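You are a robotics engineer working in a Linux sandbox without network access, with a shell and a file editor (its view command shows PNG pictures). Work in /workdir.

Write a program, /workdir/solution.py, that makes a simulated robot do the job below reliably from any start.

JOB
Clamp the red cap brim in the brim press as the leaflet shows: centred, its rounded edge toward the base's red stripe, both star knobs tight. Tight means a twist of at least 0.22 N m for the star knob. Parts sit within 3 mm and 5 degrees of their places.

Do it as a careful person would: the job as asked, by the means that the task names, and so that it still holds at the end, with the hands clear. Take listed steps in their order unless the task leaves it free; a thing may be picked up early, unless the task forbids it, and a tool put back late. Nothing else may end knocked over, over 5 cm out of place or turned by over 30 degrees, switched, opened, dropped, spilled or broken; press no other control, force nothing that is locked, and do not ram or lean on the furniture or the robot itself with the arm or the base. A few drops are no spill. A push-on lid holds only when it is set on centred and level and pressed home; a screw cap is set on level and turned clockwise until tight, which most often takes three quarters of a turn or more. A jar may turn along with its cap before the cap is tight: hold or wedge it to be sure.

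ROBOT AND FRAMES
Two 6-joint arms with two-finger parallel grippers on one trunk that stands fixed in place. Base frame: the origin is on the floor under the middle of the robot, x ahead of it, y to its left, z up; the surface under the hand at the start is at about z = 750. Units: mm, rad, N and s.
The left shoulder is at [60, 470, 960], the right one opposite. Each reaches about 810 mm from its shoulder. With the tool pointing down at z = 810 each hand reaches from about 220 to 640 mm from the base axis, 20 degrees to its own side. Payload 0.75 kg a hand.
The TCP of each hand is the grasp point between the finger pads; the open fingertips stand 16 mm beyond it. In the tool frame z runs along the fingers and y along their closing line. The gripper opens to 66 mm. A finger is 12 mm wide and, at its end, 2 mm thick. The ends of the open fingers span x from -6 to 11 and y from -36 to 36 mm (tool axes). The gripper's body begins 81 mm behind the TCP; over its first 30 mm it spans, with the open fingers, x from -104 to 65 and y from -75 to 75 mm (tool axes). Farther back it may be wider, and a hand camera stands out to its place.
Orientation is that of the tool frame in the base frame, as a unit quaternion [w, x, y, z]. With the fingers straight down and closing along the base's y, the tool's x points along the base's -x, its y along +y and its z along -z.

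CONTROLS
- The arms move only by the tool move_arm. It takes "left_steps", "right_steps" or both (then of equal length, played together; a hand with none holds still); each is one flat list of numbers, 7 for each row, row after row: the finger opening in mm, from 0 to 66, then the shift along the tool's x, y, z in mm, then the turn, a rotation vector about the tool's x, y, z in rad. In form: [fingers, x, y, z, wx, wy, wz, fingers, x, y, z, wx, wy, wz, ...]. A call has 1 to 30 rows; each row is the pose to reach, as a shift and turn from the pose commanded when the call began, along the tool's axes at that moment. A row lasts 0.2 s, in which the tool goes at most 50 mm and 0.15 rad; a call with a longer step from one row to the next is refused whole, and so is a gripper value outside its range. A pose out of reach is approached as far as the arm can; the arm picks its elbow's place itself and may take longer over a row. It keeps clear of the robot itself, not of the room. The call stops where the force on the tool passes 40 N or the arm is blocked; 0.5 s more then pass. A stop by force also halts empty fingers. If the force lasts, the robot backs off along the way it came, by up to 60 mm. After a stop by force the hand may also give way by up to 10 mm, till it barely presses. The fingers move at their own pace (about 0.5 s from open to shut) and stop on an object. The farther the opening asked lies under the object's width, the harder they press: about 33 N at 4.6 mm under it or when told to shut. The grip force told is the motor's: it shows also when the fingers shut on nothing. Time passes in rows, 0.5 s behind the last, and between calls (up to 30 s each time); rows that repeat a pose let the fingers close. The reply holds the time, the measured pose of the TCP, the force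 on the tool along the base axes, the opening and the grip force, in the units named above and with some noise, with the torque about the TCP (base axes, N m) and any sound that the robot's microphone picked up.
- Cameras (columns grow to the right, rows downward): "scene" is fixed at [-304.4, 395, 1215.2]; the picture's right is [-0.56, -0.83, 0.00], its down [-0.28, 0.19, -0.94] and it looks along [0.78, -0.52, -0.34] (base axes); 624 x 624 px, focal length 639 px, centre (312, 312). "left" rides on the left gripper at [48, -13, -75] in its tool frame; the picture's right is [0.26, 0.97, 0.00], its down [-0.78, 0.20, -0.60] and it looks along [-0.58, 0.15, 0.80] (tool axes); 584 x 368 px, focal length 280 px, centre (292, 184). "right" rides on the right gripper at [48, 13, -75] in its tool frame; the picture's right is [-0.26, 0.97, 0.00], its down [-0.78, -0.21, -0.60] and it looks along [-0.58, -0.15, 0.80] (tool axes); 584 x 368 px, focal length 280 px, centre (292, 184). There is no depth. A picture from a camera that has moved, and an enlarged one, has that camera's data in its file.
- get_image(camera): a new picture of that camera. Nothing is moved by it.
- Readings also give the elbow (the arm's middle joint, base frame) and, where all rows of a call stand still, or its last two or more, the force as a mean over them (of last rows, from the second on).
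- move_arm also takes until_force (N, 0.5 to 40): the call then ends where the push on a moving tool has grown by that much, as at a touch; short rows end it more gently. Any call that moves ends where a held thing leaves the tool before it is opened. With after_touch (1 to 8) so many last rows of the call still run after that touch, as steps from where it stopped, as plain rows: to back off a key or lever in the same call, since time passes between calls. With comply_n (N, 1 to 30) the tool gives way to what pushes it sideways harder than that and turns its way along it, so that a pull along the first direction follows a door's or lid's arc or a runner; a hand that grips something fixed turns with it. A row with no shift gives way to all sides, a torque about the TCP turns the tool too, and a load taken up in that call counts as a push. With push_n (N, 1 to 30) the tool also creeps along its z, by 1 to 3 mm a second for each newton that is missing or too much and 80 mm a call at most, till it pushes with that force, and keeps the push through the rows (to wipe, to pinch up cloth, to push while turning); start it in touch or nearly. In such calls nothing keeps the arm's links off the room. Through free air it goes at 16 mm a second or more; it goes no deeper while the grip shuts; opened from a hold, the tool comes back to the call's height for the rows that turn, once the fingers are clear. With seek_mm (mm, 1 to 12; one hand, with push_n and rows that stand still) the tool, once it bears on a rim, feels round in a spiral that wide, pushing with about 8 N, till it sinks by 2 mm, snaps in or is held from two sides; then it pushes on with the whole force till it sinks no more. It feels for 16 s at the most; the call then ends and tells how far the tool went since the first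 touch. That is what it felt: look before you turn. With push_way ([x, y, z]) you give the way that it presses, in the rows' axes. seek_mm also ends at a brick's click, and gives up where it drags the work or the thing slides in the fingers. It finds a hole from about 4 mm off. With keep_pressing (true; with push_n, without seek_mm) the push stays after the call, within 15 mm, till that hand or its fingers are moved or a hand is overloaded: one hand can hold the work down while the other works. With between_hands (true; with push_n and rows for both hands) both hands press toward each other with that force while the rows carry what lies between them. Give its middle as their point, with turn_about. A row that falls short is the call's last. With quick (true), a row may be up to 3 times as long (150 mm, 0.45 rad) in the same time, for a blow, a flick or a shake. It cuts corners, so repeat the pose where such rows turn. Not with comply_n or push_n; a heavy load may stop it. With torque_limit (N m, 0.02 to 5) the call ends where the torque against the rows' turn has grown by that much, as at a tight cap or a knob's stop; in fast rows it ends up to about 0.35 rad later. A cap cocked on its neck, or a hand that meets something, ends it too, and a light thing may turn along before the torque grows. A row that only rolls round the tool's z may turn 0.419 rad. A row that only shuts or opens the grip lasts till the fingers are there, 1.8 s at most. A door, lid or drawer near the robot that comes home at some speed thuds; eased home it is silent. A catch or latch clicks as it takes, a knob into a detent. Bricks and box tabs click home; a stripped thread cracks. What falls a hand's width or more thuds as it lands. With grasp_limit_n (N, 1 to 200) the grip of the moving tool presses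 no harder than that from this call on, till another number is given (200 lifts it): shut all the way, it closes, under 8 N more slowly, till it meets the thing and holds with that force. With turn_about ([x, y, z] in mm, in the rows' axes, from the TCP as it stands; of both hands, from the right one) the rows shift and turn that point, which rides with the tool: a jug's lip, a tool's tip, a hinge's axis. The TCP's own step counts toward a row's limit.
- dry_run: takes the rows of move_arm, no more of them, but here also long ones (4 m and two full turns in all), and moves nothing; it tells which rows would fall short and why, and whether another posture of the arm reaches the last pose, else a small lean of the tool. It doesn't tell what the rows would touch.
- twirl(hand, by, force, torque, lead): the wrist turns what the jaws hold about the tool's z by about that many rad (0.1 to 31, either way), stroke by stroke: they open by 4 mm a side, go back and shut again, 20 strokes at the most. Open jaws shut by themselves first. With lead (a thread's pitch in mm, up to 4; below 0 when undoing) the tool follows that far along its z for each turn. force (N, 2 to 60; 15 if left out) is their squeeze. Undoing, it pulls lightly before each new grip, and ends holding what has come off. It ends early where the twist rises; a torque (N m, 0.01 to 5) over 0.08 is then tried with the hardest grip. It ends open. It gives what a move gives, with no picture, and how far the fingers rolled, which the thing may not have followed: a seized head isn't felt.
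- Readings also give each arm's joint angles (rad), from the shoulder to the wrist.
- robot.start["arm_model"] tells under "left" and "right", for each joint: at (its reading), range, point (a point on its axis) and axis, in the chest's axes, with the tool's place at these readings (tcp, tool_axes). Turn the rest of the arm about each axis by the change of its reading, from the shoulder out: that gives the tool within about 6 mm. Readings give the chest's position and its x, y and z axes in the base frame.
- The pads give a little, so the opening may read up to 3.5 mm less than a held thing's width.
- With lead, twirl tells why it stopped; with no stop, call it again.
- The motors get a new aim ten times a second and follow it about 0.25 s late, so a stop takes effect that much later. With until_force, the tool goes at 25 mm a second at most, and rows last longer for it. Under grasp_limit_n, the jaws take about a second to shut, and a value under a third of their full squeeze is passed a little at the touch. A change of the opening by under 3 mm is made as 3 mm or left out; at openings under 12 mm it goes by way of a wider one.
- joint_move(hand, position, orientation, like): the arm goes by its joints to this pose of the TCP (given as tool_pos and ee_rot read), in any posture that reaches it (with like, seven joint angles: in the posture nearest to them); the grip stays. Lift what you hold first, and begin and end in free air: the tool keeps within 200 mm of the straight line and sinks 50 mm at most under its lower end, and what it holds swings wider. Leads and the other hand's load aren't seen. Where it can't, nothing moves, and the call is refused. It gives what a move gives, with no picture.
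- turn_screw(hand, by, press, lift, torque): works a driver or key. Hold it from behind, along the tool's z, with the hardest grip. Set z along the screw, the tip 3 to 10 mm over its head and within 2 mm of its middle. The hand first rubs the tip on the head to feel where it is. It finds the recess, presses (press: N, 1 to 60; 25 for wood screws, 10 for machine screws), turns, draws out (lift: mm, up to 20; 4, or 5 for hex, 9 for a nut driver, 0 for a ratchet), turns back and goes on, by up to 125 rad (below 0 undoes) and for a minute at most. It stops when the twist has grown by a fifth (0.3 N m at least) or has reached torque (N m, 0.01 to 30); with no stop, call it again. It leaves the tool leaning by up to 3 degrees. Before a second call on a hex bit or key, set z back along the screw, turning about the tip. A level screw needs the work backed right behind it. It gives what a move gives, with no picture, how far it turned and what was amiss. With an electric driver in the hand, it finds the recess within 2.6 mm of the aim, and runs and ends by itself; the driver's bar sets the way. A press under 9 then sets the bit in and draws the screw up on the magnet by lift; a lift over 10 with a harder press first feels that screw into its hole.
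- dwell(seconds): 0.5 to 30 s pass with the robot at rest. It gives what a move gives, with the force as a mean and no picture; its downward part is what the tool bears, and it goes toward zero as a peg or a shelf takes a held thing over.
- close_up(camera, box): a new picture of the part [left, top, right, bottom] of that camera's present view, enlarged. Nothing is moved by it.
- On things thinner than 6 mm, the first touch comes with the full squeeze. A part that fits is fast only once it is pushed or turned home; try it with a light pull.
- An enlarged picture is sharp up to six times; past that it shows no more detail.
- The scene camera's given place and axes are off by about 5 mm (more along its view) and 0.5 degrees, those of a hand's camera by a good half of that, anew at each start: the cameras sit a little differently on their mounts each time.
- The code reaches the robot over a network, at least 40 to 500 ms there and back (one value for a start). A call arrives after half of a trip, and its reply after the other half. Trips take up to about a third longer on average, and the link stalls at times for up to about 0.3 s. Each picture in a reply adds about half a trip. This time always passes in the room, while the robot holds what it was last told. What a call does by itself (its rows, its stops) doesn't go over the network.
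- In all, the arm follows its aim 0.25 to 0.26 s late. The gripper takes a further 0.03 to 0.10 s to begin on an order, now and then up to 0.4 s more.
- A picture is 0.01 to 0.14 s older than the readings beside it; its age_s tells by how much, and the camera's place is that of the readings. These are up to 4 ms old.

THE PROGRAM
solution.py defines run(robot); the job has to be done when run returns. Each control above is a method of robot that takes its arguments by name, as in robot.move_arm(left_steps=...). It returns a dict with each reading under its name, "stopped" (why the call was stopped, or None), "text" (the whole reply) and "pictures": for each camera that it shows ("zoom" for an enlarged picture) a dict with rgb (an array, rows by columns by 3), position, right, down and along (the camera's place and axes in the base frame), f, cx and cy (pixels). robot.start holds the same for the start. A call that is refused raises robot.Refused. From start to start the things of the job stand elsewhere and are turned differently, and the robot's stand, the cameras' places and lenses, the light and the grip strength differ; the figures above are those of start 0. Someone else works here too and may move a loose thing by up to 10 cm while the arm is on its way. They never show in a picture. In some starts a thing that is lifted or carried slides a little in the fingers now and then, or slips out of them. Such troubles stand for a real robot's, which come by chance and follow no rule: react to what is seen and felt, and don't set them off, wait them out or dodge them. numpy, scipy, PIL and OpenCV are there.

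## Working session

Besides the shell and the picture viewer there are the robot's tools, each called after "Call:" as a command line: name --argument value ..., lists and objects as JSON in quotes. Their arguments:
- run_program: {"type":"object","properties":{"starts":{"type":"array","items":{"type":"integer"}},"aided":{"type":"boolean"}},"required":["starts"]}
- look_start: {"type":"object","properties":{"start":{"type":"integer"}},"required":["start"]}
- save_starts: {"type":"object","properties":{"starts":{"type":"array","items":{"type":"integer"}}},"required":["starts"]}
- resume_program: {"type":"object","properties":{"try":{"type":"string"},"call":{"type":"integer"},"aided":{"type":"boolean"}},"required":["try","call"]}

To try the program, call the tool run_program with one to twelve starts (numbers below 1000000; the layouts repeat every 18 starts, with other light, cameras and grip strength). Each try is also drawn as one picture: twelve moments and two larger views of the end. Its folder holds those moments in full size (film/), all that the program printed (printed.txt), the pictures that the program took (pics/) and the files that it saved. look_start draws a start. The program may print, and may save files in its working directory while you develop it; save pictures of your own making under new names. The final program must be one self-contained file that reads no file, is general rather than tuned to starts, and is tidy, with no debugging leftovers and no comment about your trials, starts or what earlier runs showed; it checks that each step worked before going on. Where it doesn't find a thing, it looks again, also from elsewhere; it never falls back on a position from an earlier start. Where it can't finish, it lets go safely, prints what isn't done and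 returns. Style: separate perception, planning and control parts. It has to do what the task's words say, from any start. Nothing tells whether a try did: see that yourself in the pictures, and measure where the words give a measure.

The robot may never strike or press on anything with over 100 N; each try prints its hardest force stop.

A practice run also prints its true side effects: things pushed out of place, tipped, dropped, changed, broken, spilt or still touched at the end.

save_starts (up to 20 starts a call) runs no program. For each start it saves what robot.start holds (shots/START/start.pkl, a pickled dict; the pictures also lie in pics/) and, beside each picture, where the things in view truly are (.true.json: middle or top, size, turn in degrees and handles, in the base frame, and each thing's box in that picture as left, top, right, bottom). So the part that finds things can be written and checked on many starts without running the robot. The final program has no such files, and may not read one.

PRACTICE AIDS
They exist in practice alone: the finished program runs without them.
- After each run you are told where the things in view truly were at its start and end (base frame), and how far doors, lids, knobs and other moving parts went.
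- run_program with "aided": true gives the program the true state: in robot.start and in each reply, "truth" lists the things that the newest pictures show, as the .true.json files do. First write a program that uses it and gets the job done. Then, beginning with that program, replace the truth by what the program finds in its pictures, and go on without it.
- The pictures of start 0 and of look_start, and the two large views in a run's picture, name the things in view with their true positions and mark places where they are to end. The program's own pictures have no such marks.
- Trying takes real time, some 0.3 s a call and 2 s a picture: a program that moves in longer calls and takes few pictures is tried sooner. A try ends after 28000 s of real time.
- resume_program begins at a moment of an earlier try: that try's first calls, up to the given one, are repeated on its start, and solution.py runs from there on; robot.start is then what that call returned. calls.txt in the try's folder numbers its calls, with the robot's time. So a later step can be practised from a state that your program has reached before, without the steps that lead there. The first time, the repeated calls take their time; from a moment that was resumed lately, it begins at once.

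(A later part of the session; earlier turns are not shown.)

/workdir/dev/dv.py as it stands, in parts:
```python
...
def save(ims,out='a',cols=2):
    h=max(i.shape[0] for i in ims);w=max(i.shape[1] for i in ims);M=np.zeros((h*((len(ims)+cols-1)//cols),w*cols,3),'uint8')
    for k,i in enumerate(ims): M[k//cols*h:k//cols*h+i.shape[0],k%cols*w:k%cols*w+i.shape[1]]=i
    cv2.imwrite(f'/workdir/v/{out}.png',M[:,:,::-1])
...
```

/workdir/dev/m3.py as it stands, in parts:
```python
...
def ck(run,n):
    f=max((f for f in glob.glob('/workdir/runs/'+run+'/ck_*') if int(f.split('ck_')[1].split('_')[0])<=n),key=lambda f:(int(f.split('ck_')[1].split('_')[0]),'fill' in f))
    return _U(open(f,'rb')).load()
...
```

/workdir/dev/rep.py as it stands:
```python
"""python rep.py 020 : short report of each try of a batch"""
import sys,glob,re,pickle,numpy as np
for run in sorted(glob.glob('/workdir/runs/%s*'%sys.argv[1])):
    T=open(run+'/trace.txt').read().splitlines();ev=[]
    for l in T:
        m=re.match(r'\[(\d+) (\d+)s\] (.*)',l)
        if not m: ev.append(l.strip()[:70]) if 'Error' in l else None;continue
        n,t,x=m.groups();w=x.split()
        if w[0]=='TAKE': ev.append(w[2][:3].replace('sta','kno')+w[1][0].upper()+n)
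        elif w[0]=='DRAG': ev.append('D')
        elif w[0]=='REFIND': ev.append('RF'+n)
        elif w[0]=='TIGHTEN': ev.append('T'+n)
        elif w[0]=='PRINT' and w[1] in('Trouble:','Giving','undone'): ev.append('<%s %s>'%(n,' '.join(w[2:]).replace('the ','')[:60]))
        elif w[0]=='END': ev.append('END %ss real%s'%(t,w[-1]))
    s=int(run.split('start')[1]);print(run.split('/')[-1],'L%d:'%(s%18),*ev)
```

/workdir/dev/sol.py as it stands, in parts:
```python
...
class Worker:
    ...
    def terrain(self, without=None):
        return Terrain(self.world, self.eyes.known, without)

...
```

Call:
run_program --starts '[61,62,63,64,65,66]' --aided true

```text
start 61: the program ran to its end; ended at 2310 s after 952 calls; force stops 0; side effects: none; picture: runs/023_start61/film.png
truly, at the start (base frame, mm): press base middle [560.0, 68.0, 796.0], turned -115.0 degrees; lower mould middle [385.0, 302.0, 783.0], turned 70.0 degrees; cap brim middle [542.0, 322.0, 788.0], turned -92.0 degrees; upper mould middle [463.0, -248.0, 780.0], turned 1.0 degrees; stop sleeve middle [480.0, -161.0, 785.0], turned -14.0 degrees; washer middle [442.0, -128.0, 769.0], turned -89.0 degrees; stop sleeve middle [566.0, -192.0, 785.0], turned -143.0 degrees; washer middle [442.0, -183.0, 769.0], turned -89.0 degrees; star knob middle [272.0, -118.0, 763.0], turned 46.0 degrees; star knob middle [326.0, -184.0, 771.0], turned 130.0 degrees; brim board middle [482.0, 325.0, 777.0], turned -92.0 degrees; clamp board middle [463.0, -188.0, 761.0], turned -89.0 degrees
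truly, at the end (base frame, mm): press base middle [356.0, 46.0, 796.0], turned -67.0 degrees; lower mould middle [356.0, 46.0, 789.0], turned 113.0 degrees; cap brim middle [360.0, 47.0, 798.0], turned -67.0 degrees; upper mould middle [356.0, 46.0, 810.0], turned 113.0 degrees; stop sleeve middle [400.0, -57.0, 791.0], turned 44.0 degrees; washer middle [400.0, -57.0, 833.0], turned -55.0 degrees; stop sleeve middle [313.0, 149.0, 791.0], turned -42.0 degrees; washer middle [409.0, -63.0, 839.0], turned 36.0 degrees; star knob middle [272.0, -118.0, 763.0], turned 46.0 degrees; star knob middle [325.0, -183.0, 771.0], turned 131.0 degrees; brim board middle [482.0, 325.0, 777.0], turned -92.0 degrees; box lid middle [613.0, 558.0, 850.0], turned -88.0 degrees; cap brush middle [559.0, -378.0, 766.0], turned -62.0 degrees; lint roller roll middle [572.0, -557.0, 776.0], turned to 0.0 degrees (shut 0.0, open 360.0); baseball cap middle [644.0, 554.0, 824.0], its own corners [[515.0, 634.0, 788.0], [515.0, 491.0, 777.0], [723.0, 480.0, 810.0], [720.0, 616.0, 832.0]], 71% lying open; baseball cap middle [622.0, 564.0, 799.0], its own corners [[473.0, 630.0, 765.0], [483.0, 480.0, 763.0], [693.0, 488.0, 765.0], [750.0, 657.0, 812.0]], 68% lying open
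truly, parts that move: lint roller roll turns from 0 (shut) to 360 (open) degrees: 0 at the start, 0 to 0 on the way, 0 at the end
250 Trouble: the right arm finds no clear way.
262 Trouble: the fingers came to rest 5 mm from their place at the washer.
276 Trouble: the right arm was stopped: stopped in row 14 (right hand): the held thing left the tool; the commanded pose is now the measured one.
344 Trouble: the washer is nowhere to be seen.
410 Trouble: the washer is nowhere to be seen.
476 Trouble: the washer is nowhere to be seen.
543 Trouble: the washer is nowhere to be seen.
613 Trouble: the washer is nowhere to be seen.
682 Trouble: the washer is nowhere to be seen.
750 Trouble: the washer is nowhere to be seen.
816 Trouble: the washer is nowhere to be seen.
884 Trouble: the washer is nowhere to be seen.
950 Trouble: the washer is nowhere to be seen.
950 Giving up: the washer would not go to its place
952 undone ['washer', 'star knob', 'star knob']

start 62: the program ran to its end; ended at 778 s after 357 calls; force stops 0; side effects: none; picture: runs/023_start62/film.png
truly, at the start (base frame, mm): press base middle [494.0, -26.0, 796.0], turned -165.0 degrees; lower mould middle [340.0, 217.0, 783.0], turned -44.0 degrees; cap brim middle [520.0, 207.0, 788.0], turned -88.0 degrees; upper mould middle [471.0, -334.0, 780.0], turned -4.0 degrees; stop sleeve middle [596.0, -155.0, 760.0], turned 178.0 degrees; washer middle [459.0, -213.0, 769.0], turned -94.0 degrees; stop sleeve middle [307.0, -199.0, 777.0], turned 10.0 degrees; washer middle [455.0, -268.0, 769.0], turned -94.0 degrees; star knob middle [379.0, -208.0, 771.0], turned -94.0 degrees; star knob middle [676.0, -285.0, 763.0], turned 14.0 degrees; brim board middle [460.0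, 206.0, 777.0], turned -88.0 degrees; clamp board middle [475.0, -274.0, 761.0], turned -94.0 degrees; cap brush middle [559.0, -478.0, 766.0], turned -62.0 degrees
truly, at the end (base frame, mm): press base middle [402.0, -71.0, 796.0], turned 139.0 degrees; lower mould middle [402.0, -71.0, 789.0], turned -41.0 degrees; cap brim middle [400.0, -74.0, 798.0], turned 139.0 degrees; upper mould middle [404.0, -68.0, 823.0], turned 137.0 degrees; stop sleeve middle [487.0, -145.0, 791.0], turned -3.0 degrees; washer middle [458.0, -215.0, 769.0], turned -93.0 degrees; stop sleeve middle [318.0, 3.0, 791.0], turned 14.0 degrees; star knob middle [378.0, -210.0, 771.0], turned -93.0 degrees; star knob middle [676.0, -285.0, 763.0], turned 14.0 degrees; box lid middle [613.0, 458.0, 850.0], turned -88.0 degrees; clamp board middle [474.0, -277.0, 761.0], turned -93.0 degrees; baseball cap middle [644.0, 455.0, 824.0], its own corners [[515.0, 534.0, 788.0], [515.0, 391.0, 777.0], [723.0, 380.0, 810.0], [720.0, 516.0, 832.0]], 71% lying open; baseball cap middle [622.0, 464.0, 799.0], its own corners [[473.0, 530.0, 765.0], [483.0, 380.0, 763.0], [693.0, 388.0, 765.0], [750.0, 557.0, 812.0]], 68% lying open; baseball cap middle [619.0, 464.0, 796.0], its own corners [[483.0, 536.0, 756.0], [489.0, 382.0, 756.0], [697.0, 403.0, 764.0], [698.0, 539.0, 766.0]], 70% lying open; cap brush middle [559.0, -478.0, 766.0], turned -62.0 degrees
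truly, parts that move: lint roller roll turns from 0 (shut) to 360 (open) degrees: 0 at the start, 0 to 0 on the way, 0 at the end
156 Trouble: the lower mould catches on its way down.
182 Trouble: the lower mould catches on its way down.
297 Trouble: no hand can bring the washer to its place.
302 Trouble: no hand can bring the washer to its place.
306 Trouble: no hand can bring the washer to its place.
310 Trouble: no hand can bring the washer to its place.
315 Trouble: no hand can bring the washer to its place.
319 Trouble: no hand can bring the washer to its place.
324 Trouble: no hand can bring the washer to its place.
328 Trouble: no hand can bring the washer to its place.
333 Trouble: no hand can bring the washer to its place.
337 Trouble: no hand can bring the washer to its place.
342 Trouble: no hand can bring the washer to its place.
346 Trouble: no hand can bring the washer to its place.
351 Trouble: no hand can bring the washer to its place.
355 Trouble: no hand can bring the washer to its place.
355 Giving up: the washer would not go to its place
357 undone ['washer', 'washer', 'star knob', 'star knob']

start 63: the program ran to its end; ended at 215 s after 80 calls; force stops 0; side effects: none; picture: runs/023_start63/film.png
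truly, at the start (base frame, mm): press base middle [442.0, 23.0, 796.0], turned -76.0 degrees; lower mould middle [246.0, 216.0, 783.0], turned 93.0 degrees; cap brim middle [408.0, 269.0, 788.0], turned -94.0 degrees; upper mould middle [432.0, -296.0, 776.0], turned 178.0 degrees; stop sleeve middle [523.0, -172.0, 777.0], turned 38.0 degrees; washer middle [333.0, -169.0, 769.0], turned -92.0 degrees; stop sleeve middle [227.0, -166.0, 785.0], turned -6.0 degrees; washer middle [330.0, -224.0, 769.0], turned -92.0 degrees; star knob middle [402.0, -177.0, 771.0], turned -171.0 degrees; star knob middle [217.0, -223.0, 771.0], turned 132.0 degrees; brim board middle [348.0, 273.0, 777.0], turned -94.0 degrees; clamp board middle [350.0, -230.0, 761.0], turned -92.0 degrees; brim press leaflet middle [704.0, 8.0, 883.0], turned -101.0 degrees; box lid middle [513.0, 508.0, 850.0], turned -88.0 degrees
truly, at the end (base frame, mm): press base middle [442.0, 23.0, 796.0], turned -76.0 degrees; lower mould middle [246.0, 216.0, 783.0], turned 93.0 degrees; cap brim middle [408.0, 269.0, 788.0], turned -94.0 degrees; upper mould middle [432.0, -296.0, 776.0], turned 178.0 degrees; stop sleeve middle [523.0, -172.0, 777.0], turned 38.0 degrees; washer middle [333.0, -169.0, 769.0], turned -92.0 degrees; stop sleeve middle [227.0, -166.0, 785.0], turned -6.0 degrees; washer middle [330.0, -224.0, 769.0], turned -92.0 degrees; star knob middle [402.0, -177.0, 771.0], turned -171.0 degrees; star knob middle [217.0, -223.0, 771.0], turned 132.0 degrees; box lid middle [513.0, 508.0, 850.0], turned -88.0 degrees; baseball cap middle [544.0, 505.0, 824.0], its own corners [[415.0, 584.0, 788.0], [415.0, 441.0, 777.0], [623.0, 430.0, 810.0], [620.0, 566.0, 832.0]], 71% lying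 open; baseball cap middle [522.0, 514.0, 799.0], its own corners [[373.0, 580.0, 765.0], [383.0, 430.0, 763.0], [593.0, 438.0, 765.0], [650.0, 607.0, 812.0]], 68% lying open; cap brush middle [459.0, -428.0, 766.0], turned -62.0 degrees; baseball cap middle [519.0, 514.0, 796.0], its own corners [[383.0, 586.0, 756.0], [389.0, 432.0, 756.0], [597.0, 453.0, 764.0], [598.0, 589.0, 766.0]], 70% lying open; storage box middle [513.0, 508.0, 800.0], turned -88.0 degrees
truly, parts that move: lint roller roll turns from 0 (shut) to 360 (open) degrees: 0 at the start, 0 to 0 on the way, 0 at the end; spray bottle trigger turns from 0 (shut) to 20 (open) degrees: -0 at the start, -0 to -0 on the way, -0 at the end
79 Giving up: the star knob is nowhere to be seen
80 undone ['lower mould', 'brim', 'sleeve', 'sleeve', 'upper mould', 'washer', 'washer', 'star knob', 'star knob']

start 64: the program ran to its end; ended at 953 s after 409 calls; force stops 0; side effects: cap brim is still touched; picture: runs/023_start64/film.png
truly, at the start (base frame, mm): press base middle [447.0, 76.0, 796.0], turned 152.0 degrees; lower mould middle [384.0, 285.0, 783.0], turned 45.0 degrees; cap brim middle [530.0, 312.0, 788.0], turned -96.0 degrees; upper mould middle [446.0, -223.0, 780.0], turned 4.0 degrees; stop sleeve middle [379.0, -107.0, 785.0], turned -73.0 degrees; washer middle [419.0, -104.0, 769.0], turned -86.0 degrees; stop sleeve middle [615.0, -96.0, 760.0], turned 94.0 degrees; washer middle [422.0, -159.0, 769.0], turned -86.0 degrees; star knob middle [316.0, -107.0, 771.0], turned 16.0 degrees; star knob middle [342.0, -164.0, 771.0], turned -86.0 degrees; clamp board middle [443.0, -163.0, 761.0], turned -86.0 degrees; brim board middle [470.0, 319.0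, 777.0], turned -96.0 degrees; cap brush middle [559.0, -378.0, 766.0], turned -62.0 degrees
truly, at the end (base frame, mm): press base middle [332.0, 66.0, 796.0], turned 124.0 degrees; lower mould middle [332.0, 66.0, 789.0], turned -56.0 degrees; cap brim middle [33.0, 18.0, 845.0], turned -34.0 degrees; upper mould middle [446.0, -223.0, 780.0], turned 4.0 degrees; stop sleeve middle [379.0, -107.0, 785.0], turned -73.0 degrees; washer middle [419.0, -104.0, 769.0], turned -86.0 degrees; stop sleeve middle [615.0, -96.0, 760.0], turned 94.0 degrees; washer middle [422.0, -159.0, 769.0], turned -86.0 degrees; star knob middle [316.0, -107.0, 771.0], turned 16.0 degrees; star knob middle [342.0, -164.0, 771.0], turned -86.0 degrees; brim board middle [470.0, 319.0, 777.0], turned -96.0 degrees; cap brush middle [559.0, -378.0, 766.0], turned -62.0 degrees; lint roller roll middle [572.0, -557.0, 776.0], turned to 0.0 degrees (shut 0.0, open 360.0)
truly, parts that move: lint roller roll turns from 0 (shut) to 360 (open) degrees: 0 at the start, 0 to 0 on the way, 0 at the end
97 Trouble: the left arm was stopped: stopped in row 24 (left hand): the held thing left the tool; the commanded pose is now the measured one.
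100 Trouble: the brim is not where it should be.
150 Trouble: the brim is nowhere to be seen.
201 Trouble: the brim is nowhere to be seen.
253 Trouble: the brim is nowhere to be seen.
307 Trouble: the brim is nowhere to be seen.
360 Trouble: the brim is nowhere to be seen.
409 Trouble: the left arm finds no clear way.
solution.py:1465: RuntimeWarning: invalid value encountered in sqrt
  excess = np.maximum(norm(wrist[:, :2]) - np.sqrt(longest ** 2 - wrist[:, 2] ** 2), 0)
409 Trouble: the left arm finds no clear way.
409 Trouble: the left arm finds no clear way.
409 Trouble: the left arm finds no clear way.
409 Trouble: the left arm finds no clear way.
409 Trouble: the left arm finds no clear way.
409 Trouble: the left arm finds no clear way.
409 Giving up: the brim would not go to its place
409 undone ['brim', 'sleeve', 'sleeve', 'upper mould', 'washer', 'washer', 'star knob', 'star knob']

start 65: the program ran to its end; ended at 1220 s after 533 calls; force stops 0; side effects: upper mould is still touched; picture: runs/023_start65/film.png
truly, at the start (base frame, mm): press base middle [477.0, 172.0, 796.0], turned 16.0 degrees; lower mould middle [318.0, 429.0, 779.0], turned -95.0 degrees; cap brim middle [530.0, 365.0, 788.0], turned -90.0 degrees; upper mould middle [465.0, -195.0, 780.0], turned 0.0 degrees; stop sleeve middle [588.0, -39.0, 777.0], turned 31.0 degrees; washer middle [445.0, -75.0, 769.0], turned -90.0 degrees; stop sleeve middle [623.0, -79.0, 777.0], turned -94.0 degrees; washer middle [445.0, -130.0, 769.0], turned -90.0 degrees; star knob middle [330.0, -75.0, 771.0], turned 38.0 degrees; star knob middle [253.0, -127.0, 763.0], turned 96.0 degrees; clamp board middle [465.0, -135.0, 761.0], turned -90.0 degrees; brim board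 middle [470.0, 365.0, 777.0], turned -90.0 degrees
truly, at the end (base frame, mm): press base middle [278.0, 21.0, 795.0], turned 45.0 degrees; lower mould middle [277.0, 21.0, 788.0], turned 45.0 degrees; cap brim middle [274.0, 24.0, 796.0], turned 45.0 degrees; upper mould middle [275.0, 22.0, 817.0], turned -135.0 degrees; stop sleeve middle [356.0, 101.0, 791.0], turned 91.0 degrees; washer middle [445.0, -75.0, 769.0], turned -90.0 degrees; stop sleeve middle [198.0, -57.0, 788.0], turned 102.0 degrees; washer middle [445.0, -130.0, 769.0], turned -90.0 degrees; star knob middle [330.0, -75.0, 771.0], turned 38.0 degrees; star knob middle [253.0, -127.0, 763.0], turned 96.0 degrees; brim board middle [470.0, 365.0, 777.0], turned -90.0 degrees; box lid middle [613.0, 608.0, 850.0], turned -88.0 degrees; lint roller roll middle [572.0, -507.0, 776.0], turned to 0.0 degrees (shut 0.0, open 360.0); cap brush middle [559.0, -328.0, 766.0], turned -62.0 degrees; lint roller middle [565.0, -558.0, 776.0], turned 82.0 degrees
truly, parts that move: lint roller roll turns from 0 (shut) to 360 (open) degrees: 0 at the start, 0 to 0 on the way, 0 at the end
71 Trouble: the left arm was stopped: stopped in row 13 (left hand): the arm was blocked; the commanded pose is now the measured one.
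264 Trouble: the fingers came to rest 5 mm from their place at the upper mould.
374 Trouble: the fingers came to rest 5 mm from their place at the upper mould.
410 Trouble: the upper mould is not where it should be.
462 Trouble: the upper mould catches on its way down.
496 Trouble: the upper mould catches on its way down.
531 Giving up: the upper mould would not go to its place
533 undone ['upper mould', 'washer', 'washer', 'star knob', 'star knob']

start 66: the program ran to its end; ended at 927 s after 432 calls; force stops 0; side effects: none; picture: runs/023_start66/film.png
truly, at the start (base frame, mm): press base middle [386.0, 123.0, 796.0], turned -169.0 degrees; lower mould middle [292.0, 339.0, 783.0], turned 61.0 degrees; cap brim middle [486.0, 315.0, 788.0], turned -91.0 degrees; upper mould middle [415.0, -245.0, 780.0], turned 0.0 degrees; stop sleeve middle [445.0, -133.0, 785.0], turned 157.0 degrees; washer middle [395.0, -125.0, 769.0], turned -90.0 degrees; stop sleeve middle [574.0, -182.0, 777.0], turned -124.0 degrees; washer middle [395.0, -180.0, 769.0], turned -90.0 degrees; star knob middle [541.0, -126.0, 771.0], turned 68.0 degrees; star knob middle [343.0, -87.0, 763.0], turned -48.0 degrees; brim board middle [426.0, 316.0, 777.0], turned -91.0 degrees; clamp board middle [415.0, -185.0, 761.0], turned -90.0 degrees; brim press leaflet middle [720.0, 95.0, 883.0], turned -97.0 degrees; cap brush middle [509.0, -378.0, 766.0], turned -62.0 degrees; box lid middle [563.0, 558.0, 850.0], turned -88.0 degrees; baseball cap middle [594.0, 555.0, 824.0], its own corners [[465.0, 634.0, 788.0], [465.0, 491.0, 777.0], [673.0, 480.0, 810.0], [670.0, 616.0, 832.0]], 71% lying open
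truly, at the end (base frame, mm): press base middle [364.0, 29.0, 796.0], turned -162.0 degrees; lower mould middle [364.0, 28.0, 789.0], turned -162.0 degrees; cap brim middle [366.0, 24.0, 798.0], turned -162.0 degrees; upper mould middle [365.0, 29.0, 810.0], turned 18.0 degrees; stop sleeve middle [257.0, -5.0, 791.0], turned 171.0 degrees; washer middle [257.0, -5.0, 833.0], turned -43.0 degrees; washer middle [470.0, 63.0, 833.0], turned -132.0 degrees; star knob middle [470.0, 63.0, 847.0], turned -6.0 degrees; star knob middle [257.0, -5.0, 847.0], turned 98.0 degrees; box lid middle [563.0, 558.0, 850.0], turned -88.0 degrees; brim board middle [426.0, 316.0, 777.0], turned -91.0 degrees; cap brush middle [509.0, -378.0, 766.0], turned -62.0 degrees; baseball cap middle [594.0, 555.0, 824.0], its own corners [[465.0, 634.0, 788.0], [465.0, 491.0, 777.0], [673.0, 480.0, 810.0], [670.0, 616.0, 832.0]], 71% lying open; baseball cap middle [572.0, 564.0, 799.0], its own corners [[423.0, 630.0, 765.0], [433.0, 480.0, 763.0], [643.0, 488.0, 765.0], [700.0, 657.0, 812.0]], 68% lying open; lint roller roll middle [522.0, -557.0, 776.0], turned to 0.0 degrees (shut 0.0, open 360.0); baseball cap middle [569.0, 564.0, 796.0], its own corners [[433.0, 636.0, 756.0], [439.0, 482.0, 756.0], [647.0, 503.0, 764.0], [648.0, 639.0, 766.0]], 70% lying open
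truly, parts that move: lint roller roll turns from 0 (shut) to 360 (open) degrees: 0 at the start, 0 to 0 on the way, 0 at the end
432 undone []
```

```bash
cd /workdir
python dev/rep.py 023; cat dev/tru.py dev/ob.py dev/raw.py
```

```text
023_start61 L7: D RF75 D RF93 D RF109 lowL116 briL131 sleR150 sleR167 uppR188 wasR216 wasR237 <250 right arm finds no clear way.> wasR257 <262 fingers came to rest 5 mm from their place at washer.> wasR267 <276 right arm was stopped: stopped in row 14 (right hand): held > RF279 <344 washer is nowhere to be seen.> RF348 <410 washer is nowhere to be seen.> RF416 <476 washer is nowhere to be seen.> RF482 <543 washer is nowhere to be seen.> RF549 <613 washer is nowhere to be seen.> RF618 <682 washer is nowhere to be seen.> RF687 <750 washer is nowhere to be seen.> RF754 <816 washer is nowhere to be seen.> RF821 <884 washer is nowhere to be seen.> RF889 <950 washer is nowhere to be seen.> <950 up: washer would not go to its place> <952 ['washer', 'star knob', 'star knob']> END 2310s real3338
023_start62 L8: D RF51 D RF68 D RF85 D RF102 lowL108 lowL123 <156 lower mould catches on its way down.> <182 lower mould catches on its way down.> lowL189 briL209 sleR230 sleR246 uppR266 <297 no hand can bring washer to its place.> <302 no hand can bring washer to its place.> <306 no hand can bring washer to its place.> <310 no hand can bring washer to its place.> <315 no hand can bring washer to its place.> <319 no hand can bring washer to its place.> <324 no hand can bring washer to its place.> <328 no hand can bring washer to its place.> <333 no hand can bring washer to its place.> <337 no hand can bring washer to its place.> <342 no hand can bring washer to its place.> <346 no hand can bring washer to its place.> <351 no hand can bring washer to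 its place.> <355 no hand can bring washer to its place.> <355 up: washer would not go to its place> <357 ['washer', 'washer', 'star knob', 'star knob']> END 778s real1264
023_start63 L9: <79 up: star knob is nowhere to be seen> <80 ['lower mould', 'brim', 'sleeve', 'sleeve', 'upper mould', '> END 215s real332
023_start64 L10: D RF50 D RF67 lowL73 briL88 <97 left arm was stopped: stopped in row 24 (left hand): held th> <100 brim is not where it should be.> RF103 <150 brim is nowhere to be seen.> RF156 <201 brim is nowhere to be seen.> RF207 <253 brim is nowhere to be seen.> RF259 <307 brim is nowhere to be seen.> RF313 <360 brim is nowhere to be seen.> RF366 <409 left arm finds no clear way.> <409 left arm finds no clear way.> <409 left arm finds no clear way.> <409 left arm finds no clear way.> <409 left arm finds no clear way.> <409 left arm finds no clear way.> <409 left arm finds no clear way.> <409 up: brim would not go to its place> <409 ['brim', 'sleeve', 'sleeve', 'upper mould', 'washer', 'washe> END 953s real1620
023_start65 L11: D RF58 D <71 left arm was stopped: stopped in row 13 (left hand): arm was> D RF90 lowL96 briL113 sleR132 sleR149 uppR171 uppR195 uppL226 uppR258 <264 fingers came to rest 5 mm from their place at upper mould.> uppL273 uppL305 uppL337 uppR368 <374 fingers came to rest 5 mm from their place at upper mould.> uppR383 uppL407 <410 upper mould is not where it should be.> RF410 uppL421 <462 upper mould catches on its way down.> <496 upper mould catches on its way down.> uppL504 <531 up: upper mould would not go to its place> <533 ['upper mould', 'washer', 'washer', 'star knob', 'star knob'> END 1220s real2421
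023_start66 L12: D RF50 D RF67 lowL74 briL93 sleR112 sleR129 uppR162 wasR182 wasR197 knoR212 T230 knoR312 knoL327 T346 <432 []> END 927s real1899
"""python tru.py RUN name from to : truth over time"""
import sys,glob,pickle
log=pickle.load(open(glob.glob('/workdir/runs/'+sys.argv[1])[0]+'/log.pkl','rb'));a,b=int(sys.argv[3]),int(sys.argv[4]);last=None
for i,e in enumerate(log[a:b+1],a):
    x=[(t['name'][:5],t['centre'],t.get('yaw'),t.get('tilt')) for t in e[2].get('truth',[]) if any(n in t['name'] for n in sys.argv[2].split(',')) and 'leaflet' not in t['name']]
    x=' '.join('%s%s y%s t%s'%(n,[round(v) for v in c],y if y is None else round(y),t if t is None else round(t)) for n,c,y,t in x)
    if x and x!=last: print(i,x);last=x
import sys,glob,cv2,numpy as np
run=glob.glob('/workdir/runs/'+sys.argv[1])[0];ims=[]
for n in sys.argv[2:]:
    im=cv2.imread(f'{run}/obs_{n.split(":")[0]}.jpg')
    if ':' in n:
        x,y,s=map(int,n.split(':')[1].split(','));w,h=584//s,368//s;x=min(max(x-w//2,0),584-w);y=min(max(y-h//2,0),368-h);im=cv2.resize(im[y:y+h,x:x+w],(584,368),interpolation=cv2.INTER_CUBIC)
    ims.append(cv2.resize(im,(584,368)))
c=2 if len(ims)<5 else 3
while len(ims)%c: ims.append(0*ims[0])
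cv2.imwrite('/workdir/v/a.png',np.vstack([np.hstack(ims[i:i+c]) for i in range(0,len(ims),c)]))
"""python raw.py RUN n[:x,y,zoom] ... : raw pictures by call number -> v/a.png"""
from dv import *
log=load(glob.glob('/workdir/runs/'+sys.argv[1])[0]);ims=[]
for n in sys.argv[2:]:
    im=rgb(list(log[int(n.split(':')[0])][2]['pictures'].values())[0]);im=(255*(im/np.quantile(im,.98)).clip(0,1)**.8).astype('uint8')
    if ':' in n:
        x,y,s=map(int,n.split(':')[1].split(','));w,h=584//s,368//s;x=min(max(x-w//2,0),584-w);y=min(max(y-h//2,0),368-h);im=im[y:y+h,x:x+w]
    ims.append(cv2.resize(im,(584,368),interpolation=cv2.INTER_CUBIC))
save(ims,cols=2 if len(ims)<5 else 3)
```

```bash
cd /workdir && awk -F'[][ ]' '$2>=236 && $2<=300' runs/023_start61/trace.txt | cut -c1-190 | head -90
```

```text
[236 532s]   at right [392.7 -53.3 893.3] miss [-0.1 -2.1 -1.7] tilt 17 F [0.3, -1.1, -4.5] op 39.8
[237 532s] see right 237 pres77 leaf77 B92 B100 uppe58 uppe99 lowe56 lowe94 brim32 brim37 wash98
[237 532s] PRINT    miss washer [-0.   0.5  2.7] [-5.5 -0.5  0.3]
[237 532s] FILL washer
[237 532s] PRINT    miss washer [355.9  -5.9 -64.3] [-3.4 -0.8 -5.8]
[237 532s] TAKE right washer 
[238 535s]   at right [ 405.2 -180.   869.3] miss [-0.  -1.4  0.4] tilt 20 F [1.6, 0.3, 3.4] op 42.9
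[239 535s] see right 239 leaf100 B90 wash84
[240 538s]   at right [ 420.5 -181.1  820.5] miss [-0.9 -1.1 -1.6] tilt 19 F [-4.1, -4.3, 1.1] op 42.9
[241 538s] see right 241 leaf100 B93 wash79 wash79
[242 540s]   at right [ 433.9 -181.5  782.3] miss [-0.7 -0.6 -1.7] tilt 20 F [-4.5, -4.2, 2.7] op 42.9
[244 544s]   at right [ 434.4 -182.2  829.8] miss [-0.5 -0.7 -2.4] tilt 19 F [-0.8, 0.4, -4.0] op 22.9
[245 544s] see right 245 leaf100 B90 wash64
[245 544s] SET_DOWN washer washer
[246 548s]   at right [305.1 146.  883.6] miss [-1.9  1.1 -1. ] tilt 20 F [-5.1, -12.7, 0.3] op 22.9
[247 548s] see right 247 leaf100 B90 uppe92 slee60 wash97
[248 552s]   at right [306.7 148.5 858.9] miss [1.2 2.3 8.3] tilt 19 F [5.4, 14.8, 0.3] op 22.9
[249 552s] see right 249 B100 uppe98 slee70 wash91
[250 554s]   at right [303.7 141.8 878.5] miss [-1.3 -2.6 -6. ] tilt 18 F [4.6, 10.6, -1.5] op 22.9
[250 554s] PRINT Trouble: the right arm finds no clear way.
[251 556s]   at right [298.4 127.5 938.8] miss [ 0.1 -0.6 -1.6] tilt 18 F [-0.2, 0.2, -4.0] op 22.9
[251 556s] SET_DOWN washer washer
[252 562s]   at right [ 563.  -155.8  798.9] miss [ 3.  -1.9 -0. ] tilt 17 F [1.5, 0.5, 3.2] op 22.9
[253 562s] see right 253 leaf100 B100 wash66
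[254 565s]   at right [ 559.8 -154.8  775.5] miss [0.5 0.6 3.8] tilt 21 F [-5.4, -5.0, 8.3] op 22.9
[254 565s] LET_GO washer washer
[256 568s]   at right [ 560.3 -154.4  818.9] miss [-0.9  0.8 -1.7] tilt 21 F [0.0, -0.5, -4.6] op 39.8
[257 568s] see right 257 leaf100 B17 wash83
[257 568s] PRINT    miss washer [375.8 116.2 -75. ] [0.  0.9 7. ]
[257 568s] PRINT    miss washer [375.8 116.2 -75. ] [0.  0.9 7. ]
[257 568s] TAKE right washer 
[258 572s]   at right [ 526.  -115.   850.6] miss [-1.9  1.  -1.5] tilt 29 F [-10.0, -10.5, 0.9] op 42.9
[259 572s] see right 259 leaf100 B28 wash79 wash80
[260 574s]   at right [ 544.6 -133.7  807.6] miss [-0.3 -0.8 -0.4] tilt 29 F [0.1, -0.3, 2.1] op 42.9
[261 574s] see right 261 leaf100 B36 wash80
[262 577s]   at right [ 559.1 -144.7  776.3] miss [0.4 2.4 3.9] tilt 29 F [-5.9, -5.3, 5.2] op 42.9
[262 577s] PRINT Trouble: the fingers came to rest 5 mm from their place at the washer.
[263 579s]   at right [ 558.7 -146.7  863.6] miss [-0.5 -2.  -2.9] tilt 29 F [1.1, 1.1, -4.2] op 42.9
[264 582s]   at right [ 520.7 -167.   919.2] miss [ 0.6 -0.  -1. ] tilt 0 F [13.3, 8.4, 0.7] op 65.8
[266 586s]   at right [519.5 -47.2 919.1] miss [-0.5 -0.2 -0.9] tilt 17 F [-7.4, -8.2, -0.5] op 65.8
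[267 586s] see right 265 leaf100 B28 star89 wash100
[267 586s] see right 267 leaf75 B31 B100 wash83
[267 586s] PRINT    miss washer [376.2 117.3 -75.9] [0.9 0.7 7. ]
[267 586s] TAKE right washer 
[268 592s]   at right [ 558.6 -160.7  862.1] miss [ 1.6 -0.2 -0.4] tilt 8 F [12.3, 7.8, -1.4] op 41.9
[269 592s] see right 269 leaf94 B16 wash84
[270 594s]   at right [ 560.3 -153.9  811.7] miss [-0.7  0.2 -1.4] tilt 8 F [-11.3, -7.5, 1.4] op 41.9
[271 594s] see right 271 leaf95 B13 wash81
[272 597s]   at right [ 565.  -148.9  774.3] miss [1.4 0.  1.2] tilt 8 F [-11.4, -7.3, 3.2] op 41.9
[274 600s]   at right [ 564.9 -146.8  821.1] miss [-1.1  0.6 -3.5] tilt 8 F [-0.7, 0.1, -4.9] op 21.8
[275 600s] see right 275 leaf100 B14 wash86
[275 600s] SET_DOWN washer washer
[276 607s] PRINT Trouble: the right arm was stopped: stopped in row 14 (right hand): the held thing left the tool; the commanded pose is now the measured one.
[279 611s]   at right [360.9 -46.  950.9] miss [ 1.   2.1 10.9] tilt 9 F [0.6, -0.4, -4.8] op 42.4
[279 611s] REFIND washer 
[281 614s]   at right [ 309.6 -106.7  919.6] miss [-0.4  0.5 -0.4] tilt 28 F [4.5, 8.9, -0.6] op 66.0
[283 619s]   at right [309.3  11.9 918.7] miss [-0.7 -0.9 -1.3] tilt 15 F [-7.8, -12.7, -1.9] op 66.0
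[285 623s]   at right [380.4 -46.1 919.4] miss [ 0.4  1.1 -0.6] tilt 29 F [6.9, 7.3, -0.8] op 66.0
[286 623s] see right 282 pres89 B46 uppe88 lowe76 brim62 star92 star88
[286 623s] see right 284 pres91 B70 uppe64 lowe57 lowe37 brim95 star88 star26 wash77
[286 623s] see right 286 pres87 B56 uppe70 brim93 star100 star35 wash70
[286 623s] cand washer 21@[235, -51, 746] 20@[235, 19, 750] 16@[236, -168, 749]
[287 630s]   at right [238.2 -45.9 918.5] miss [-0.5  0.4 -0.8] tilt 0 F [-1.0, -1.0, -3.7] op 66.0
[289 632s]   at right [ 310.2 -106.5  920.3] miss [0.2 0.4 0.3] tilt 0 F [4.3, 8.0, -0.6] op 66.0
[290 632s] see right 288 pres78 B78 B81 uppe94 lowe82 brim29 brim73 slee57 star86 star19
[290 632s] see right 290 pres83 leaf85 B43 B84 uppe91 lowe78 brim80 slee100 star34 star89 wash79
[290 632s] cand washer 29@[234, -124, 752] 21@[316, 151, 834] 17@[232, -51, 743]
[291 637s]   at right [239.4 -46.7 917.5] miss [-0.5 -0.7 -1.4] tilt 0 F [-3.1, -8.0, -0.5] op 66.0
[293 641s]   at right [448.8  11.6 919.6] miss [-1.2 -1.7 -0.2] tilt 29 F [-8.5, -8.1, -0.4] op 66.0
[296 651s]   at right [380.1 -46.8 920.5] miss [ 0.1 -0.1  0.5] tilt 29 F [5.3, 8.2, -0.1] op 66.0
[297 651s] see right 292 pres85 leaf100 B50 B81 uppe98 lowe88 brim62 slee97 star89 star77 wash86
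[297 651s] see right 294 pres55 pres58 B76 uppe67 lowe90 brim86 star96 wash32
[297 651s] see right 297 pres65 B46 B70 uppe91 brim98 star100 star86 wash71
[297 651s] cand washer 19@[317, 152, 833] 17@[235, 64, 749] 16@[235, -171, 749]
[298 661s]   at right [ 300.  -440.1 1111.8] miss [-0.2 -0.6  1.5] tilt 0 F [4.7, 0.8, 3.5] op 66.0
[299 665s]   at left [377.8 290.2 918.9] miss [-2.2 -0.9 -1.1] tilt 29 F [-3.7, 4.7, 0.1] op 66.0
```

```bash
cd /workdir && awk -F'[][ ]' '$2>=86 && $2<=103' runs/023_start64/trace.txt | cut -c1-190 | head -40; python dev/tru.py 023_start64 brim 88 110 | cut -c1-150; sed -n 96,102p runs/023_start64/calls.txt | cut -c1-200
```

```text
[87 214s]   at left [332.5  66.8 845.6] miss [-0.6 -0.1 -3.3] tilt 0 F [1.1, 0.5, -3.6] op 61.5
[88 214s] see left 88 pres91 B85 uppe100 lowe91 slee100 slee93 wash79 wash87
[88 214s] PRINT    miss lower mould [-1.9 -0.1  0. ] [-0.3 -1.1  0.2]
[88 214s] FILL brim
[88 214s] PRINT    miss brim [  97.3 -298.    -9.7] [ -0.5   0.5 140.2]
[88 214s] TAKE left brim 
[89 218s]   at left [524.8 312.7 903.7] miss [ 1.2  1.  -1.1] tilt 1 F [2.5, -1.8, -3.3] op 65.5
[90 218s] see left 90 pres80 leaf73 B93 B98 uppe90 brim100 slee60 slee68 star90 star100 wash71
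[91 221s]   at left [525.1 310.9 857.2] miss [ 1.1 -1.   2. ] tilt 1 F [2.8, -0.9, 2.8] op 65.5
[92 221s] see left 92 pres87 leaf71 B98 B97 brim100 slee62
[93 224s]   at left [524.7 311.8 815.4] miss [ 0.5 -0.8  0.7] tilt 0 F [1.5, 0.1, 2.1] op 65.5
[95 227s]   at left [523.  312.3 861.6] miss [-1.4  0.  -2.9] tilt 0 F [-0.8, -0.2, -4.0] op 57.8
[96 227s] see left 96 pres88 leaf62 B100 B100 brim100 slee68
[96 227s] SET_DOWN brim brim
[97 235s] PRINT Trouble: the left arm was stopped: stopped in row 24 (left hand): the held thing left the tool; the commanded pose is now the measured one.
[98 237s]   at left [ -1.1 -42.4 952. ] miss [-0.1 -1.8 12. ] tilt 2 F [0.9, 0.2, -3.6] op 12.0
[98 237s] SET_DOWN brim brim
[100 240s]   at left [  1.5 -40.2 849.9] miss [-0.2  0.1 29.4] tilt 1 F [-1.6, -1.1, 7.4] op 0.0
[100 240s] PRINT Trouble: the brim is not where it should be.
[103 245s]   at left [  1.8 -39.2 963.5] miss [-0.1 -1.9 23.6] tilt 1 F [0.7, 0.4, -4.1] op 66.0
[103 245s] REFIND brim 
88 cap b[530, 312, 788] y-96 t0 brim [470, 319, 777] y-96 t0
95 cap b[529, 312, 834] y-96 t0 brim [470, 319, 777] y-96 t0
97 cap b[5, -27, 846] y-32 t36
98 cap b[12, -16, 845] y-32 t30
100 cap b[18, -7, 850] y-32 t50
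101 cap b[22, 2, 845] y-33 t30
102 cap b[33, 18, 845] y-34 t30
104 cap b[33, 18, 845] y-34 t30 brim [470, 319, 777] y-96 t0
96 227.4 s get_image
97 234.6 s move_arm
98 236.8 s move_arm
99 238.2 s joint_move
100 240.0 s move_arm
101 241.6 s move_arm
102 242.9 s move_arm
```

View /workdir/runs/023_start64/film.png

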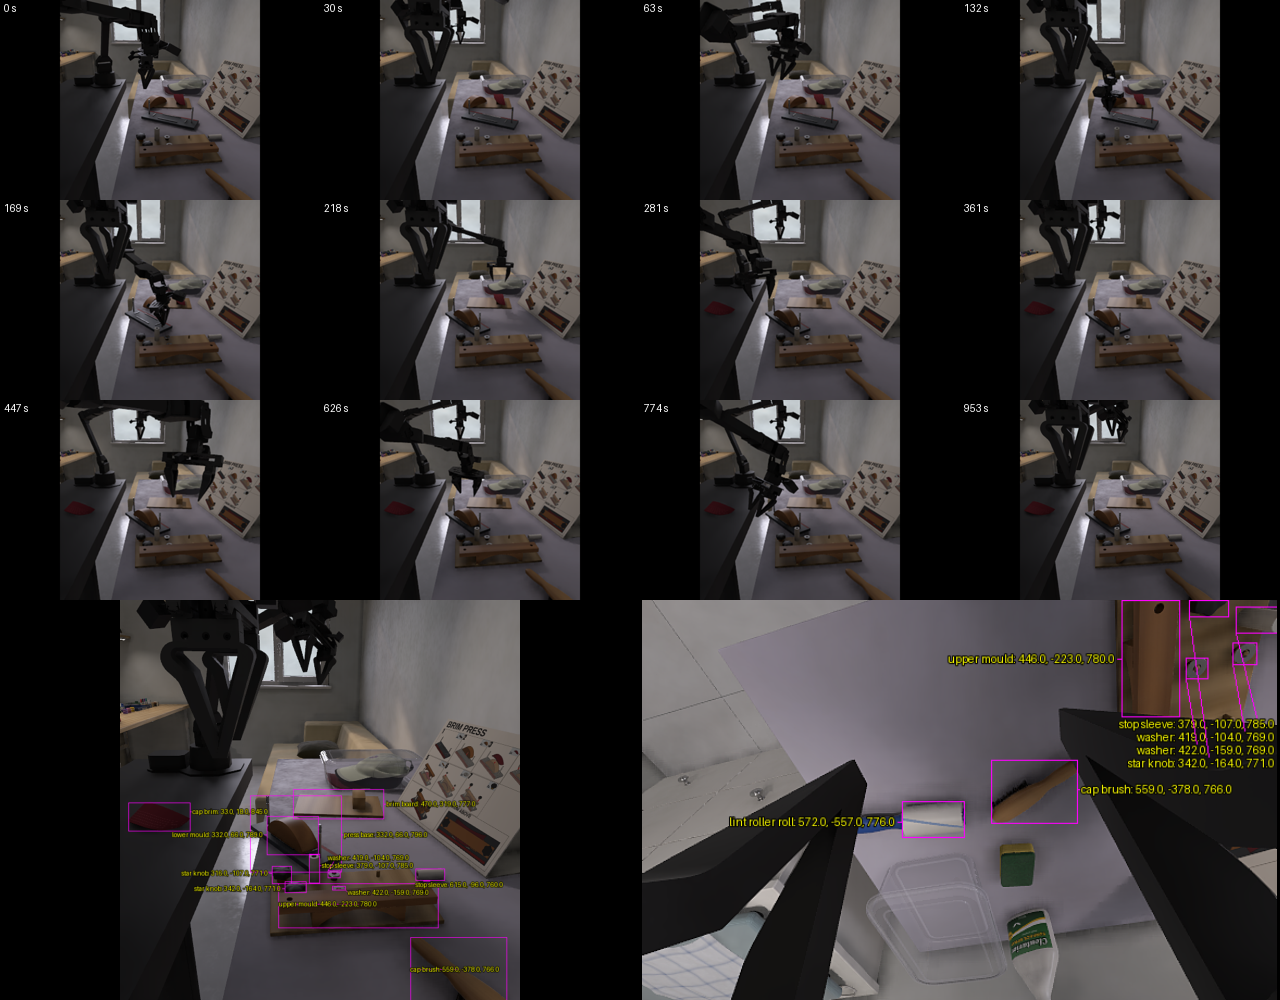

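```bash
cd /workdir && sed -n 272,293p src/40_eyes.py; sed -n 1,32p src/25_kinds.py; cat dev/m3.py dev/dv.py; ls runs/023_start64/ck*
```

```text
    def chart(self, views):
        """Mark as known the cells that show bare table, and those under and close to known things."""
        seen, bare = np.zeros((2,) + TABLE_GRID.shape)
        for view in views:
            sight = self.sight(view)
            free = view.free * view.uncovered(sight.solids)
            tint = (hues(view.rgb) - view.table) / (1.1, 0.06, 0.06)
            seen += TABLE_GRID.sample(sight, free.astype(np.float32), TABLE)
            bare += TABLE_GRID.sample(sight, (free * (norm(tint) < 1)).astype(np.float32), TABLE)
        covered = np.zeros(TABLE_GRID.shape, np.uint8)
        for thing in self.world.things:
            covered[TABLE_GRID.index(carry(self.world.pose(thing), thing.kind.cloud))] = 1
        known = cv2.dilate(covered, disc(7)) | ((bare > 0.5 * seen) & (seen > 0.5))
        self.known |= cv2.morphologyEx(known, cv2.MORPH_CLOSE, disc(8)) > 0


def found_at(kind, T):
    """The pose and covariance with which a thing that was just found enters the estimate."""
    if kind is BASE:
        T = kind.resting(0, heading(T[:3, 0]), *T[:2, 3], TABLE)
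        return T, spread_of(kind, T, 4, 0.2, 0.001, 0.03)
    return T, spread_of(kind, T, 3, 3, 0.08 if kind.leans else 0.03, 0.05 + 1 / kind.mesh.radius)

WHOLE, HALF, QUARTER = 2 * np.pi, np.pi, np.pi / 2
WIDE_OPEN = 66.0


@dataclass(eq=False)
class Grip:
    """How a kind of thing is held: across its y, at a station on its z, the tool tilted about its y."""
    width: float
    opening: float                       # of the fingers on their way to it
    force: float
    station: float
    depths: dict                         # how far beyond the TCP the station may lie: what that costs
    most_tilt: int                       # degrees
    spins: int                           # the turns about its z that make no difference
    reversible: bool = False             # upside down makes no difference either
    weight: float = 0.0
    bother: float = 3.0                  # what it costs to put it down and take it up again

    @cached_property
    def holds(self):
        """The tool's poses in the thing's axes, and the cost of each."""
        tilt, depth = np.meshgrid(np.radians(np.arange(-self.most_tilt, self.most_tilt + 1, 7.5)), list(self.depths))
        tilt, depth = tilt.ravel(), depth.ravel()
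        poses = shift(z=self.station) @ tool_down(0, tilt) @ shift(-3.0 * (depth > 8), 0, -depth)
        return poses, np.array([self.depths[value] for value in depth])


def everywhere(points):
    return np.ones(len(points), bool)


from dv import *
import io
class _U(pickle.Unpickler):
    def persistent_load(s,i): return None if i in('robot','view') else globals()[i[4:]] if i[:4]=='cls:' else {k.name:k for k in NAMES.values()}.get(i)
def ck(run,n):
    f=max((f for f in glob.glob('/workdir/runs/'+run+'/ck_*') if int(f.split('ck_')[1].split('_')[0])<=n),key=lambda f:(int(f.split('ck_')[1].split('_')[0]),'fill' in f))
    return _U(open(f,'rb')).load()
def view(log,E,n):
    last=next(e[2] for e in log[n::-1] if 'left_opening' in e[2]);p=list(log[n][2]['pictures'].values())[0]
    return E.view_of(log[n][1]['camera'],dict(p,rgb=rgb(p)),last)
if __name__=='__main__':
    for r in sorted(glob.glob('/workdir/runs/021*')):
        r=r.split('/')[-1];log=load(r);print(r,[(c,round(p['f'],1),p['cx'],p['cy']) for c,p in log[0][2]['pictures'].items()])
        if '58' in r: continue
        J=ck(r,1000)
        for h in HANDS: print('  ',h,*[(k,J.world.error(h,k)*(1 if k in('mount','stand') else 1000)*np.r_[1,1,1,[1000 if k in('mount','stand') else 1]*3]) for k in('mount','flex')])
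"""dev helpers"""
from sol import *
import pickle,glob,json,os,sys,time
np.set_printoptions(precision=2,suppress=True,linewidth=220)
def load(run):
    run=run if run[0]=='/' else '/workdir/runs/'+run
    log=pickle.load(open(run+'/log.pkl','rb'))
    fs=sorted([f for f in glob.glob(run+'/pics/*.png') if not f.split('/')[-1].startswith('000_')],key=lambda f:int(f.split('/')[-1].split('_')[0]))
    k=0
    for c,p in log[0][2]['pictures'].items(): p['file']=run+f'/pics/000_{c}.png'
    for e in log[1:]:
        for c,p in e[2]['pictures'].items(): p['file']=fs[k]; k+=1
    return log
def rgb(p): return cv2.imread(p['file'])[:,:,::-1].copy()
def save(ims,out='a',cols=2):
    h=max(i.shape[0] for i in ims);w=max(i.shape[1] for i in ims);M=np.zeros((h*((len(ims)+cols-1)//cols),w*cols,3),'uint8')
    for k,i in enumerate(ims): M[k//cols*h:k//cols*h+i.shape[0],k%cols*w:k%cols*w+i.shape[1]]=i
    cv2.imwrite(f'/workdir/v/{out}.png',M[:,:,::-1])
NAMES={'press base':BASE,'brim board':BRIM_BOARD,'clamp board':CLAMP_BOARD,'lower mould':LOWER,'upper mould':UPPER,'cap brim':BRIM,'stop sleeve':SLEEVE,'washer':WASHER,'star knob':KNOB,'brim press leaflet':LEAFLET}
SURVEYS=[f'009_start{i}' for i in range(18,27)]+[f'010_start{i}' for i in range(27,36)]
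def truth_of(log):
    out=[]
    for e in log:
        for t in e[2].get('truth',[]):
            if 'yaw' in t and not any(o['name']==t['name'] and norm(np.subtract(o['centre'],t['centre']))<15 for o in out): out.append(t)
    return out
def truth_pose(t):
    k=NAMES[t['name']];yaw=np.radians(t['yaw'])+{BRIM_BOARD:np.pi/2,CLAMP_BOARD:np.pi/2,KNOB:np.pi/6}.get(k,0)
    if t['tilt'] not in(0,180): return None
    return k.resting(np.radians(t['tilt']),yaw,*t['centre'][:2],t['foot_top_z'][0])
def views_of(log,eyes):
    last=log[0][2];out=[]
    for i,e in enumerate(log):
        r=e[2]
        if 'left_opening' in r: last=r
        if i and e[0] in('get_image','close_up'):
            p=list(r['pictures'].values())[0];v=eyes.view_of(e[1]['camera'],dict(p,rgb=rgb(p)),last);v.i=i;v.file=p['file'];out.append(v)
    return out
def overlay(eyes,v,scale=1,gain=1.5,things=None):
    im=cv2.resize(np.clip(v.rgb*gain,0,255).astype('uint8'),None,fx=scale,fy=scale,interpolation=cv2.INTER_CUBIC)
    for t in things or eyes.world.things:
        o=Outline(t.kind,eyes.world.pose(t,v.joints),eyes.sight(v,t),1500)
        ok=v.is_free(o.pixels)
        for (x,y),r in zip((o.pixels[ok]+.5)*scale,o.rim[ok]): im[int(y),int(x)]=(0,255,0) if r else (0,255,255)
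    return im
runs/023_start64/ck_40_place_base.pkl
runs/023_start64/ck_73_filllower.pkl
runs/023_start64/ck_88_fillbrim.pkl
```

```bash
cd /workdir/dev && cat > km.py <<'E'
"""python km.py run:n ... : terrain maps"""
from m3 import *
ims=[]
for a in sys.argv[1:]:
    r,n=a.split(':');J=ck(r,int(n));T=J.worker.terrain()
    im=np.dstack([J.eyes.known*120+(T.heights>752)*J.eyes.known*100]*3).astype('uint8')
    im[::50,:,0]=200;im[:,::50,2]=200
    im=np.ascontiguousarray(im[:400,50:-50][::-1,::-1]);cv2.putText(im,a,(4,16),0,.55,(255,255,0));ims.append(im)
save(ims,cols=2)
E
python km.py 023_start61:230 023_start62:230 023_start64:88 023_start65:50 023_start65:200 023_start66:200
```

```text
(no output)
```

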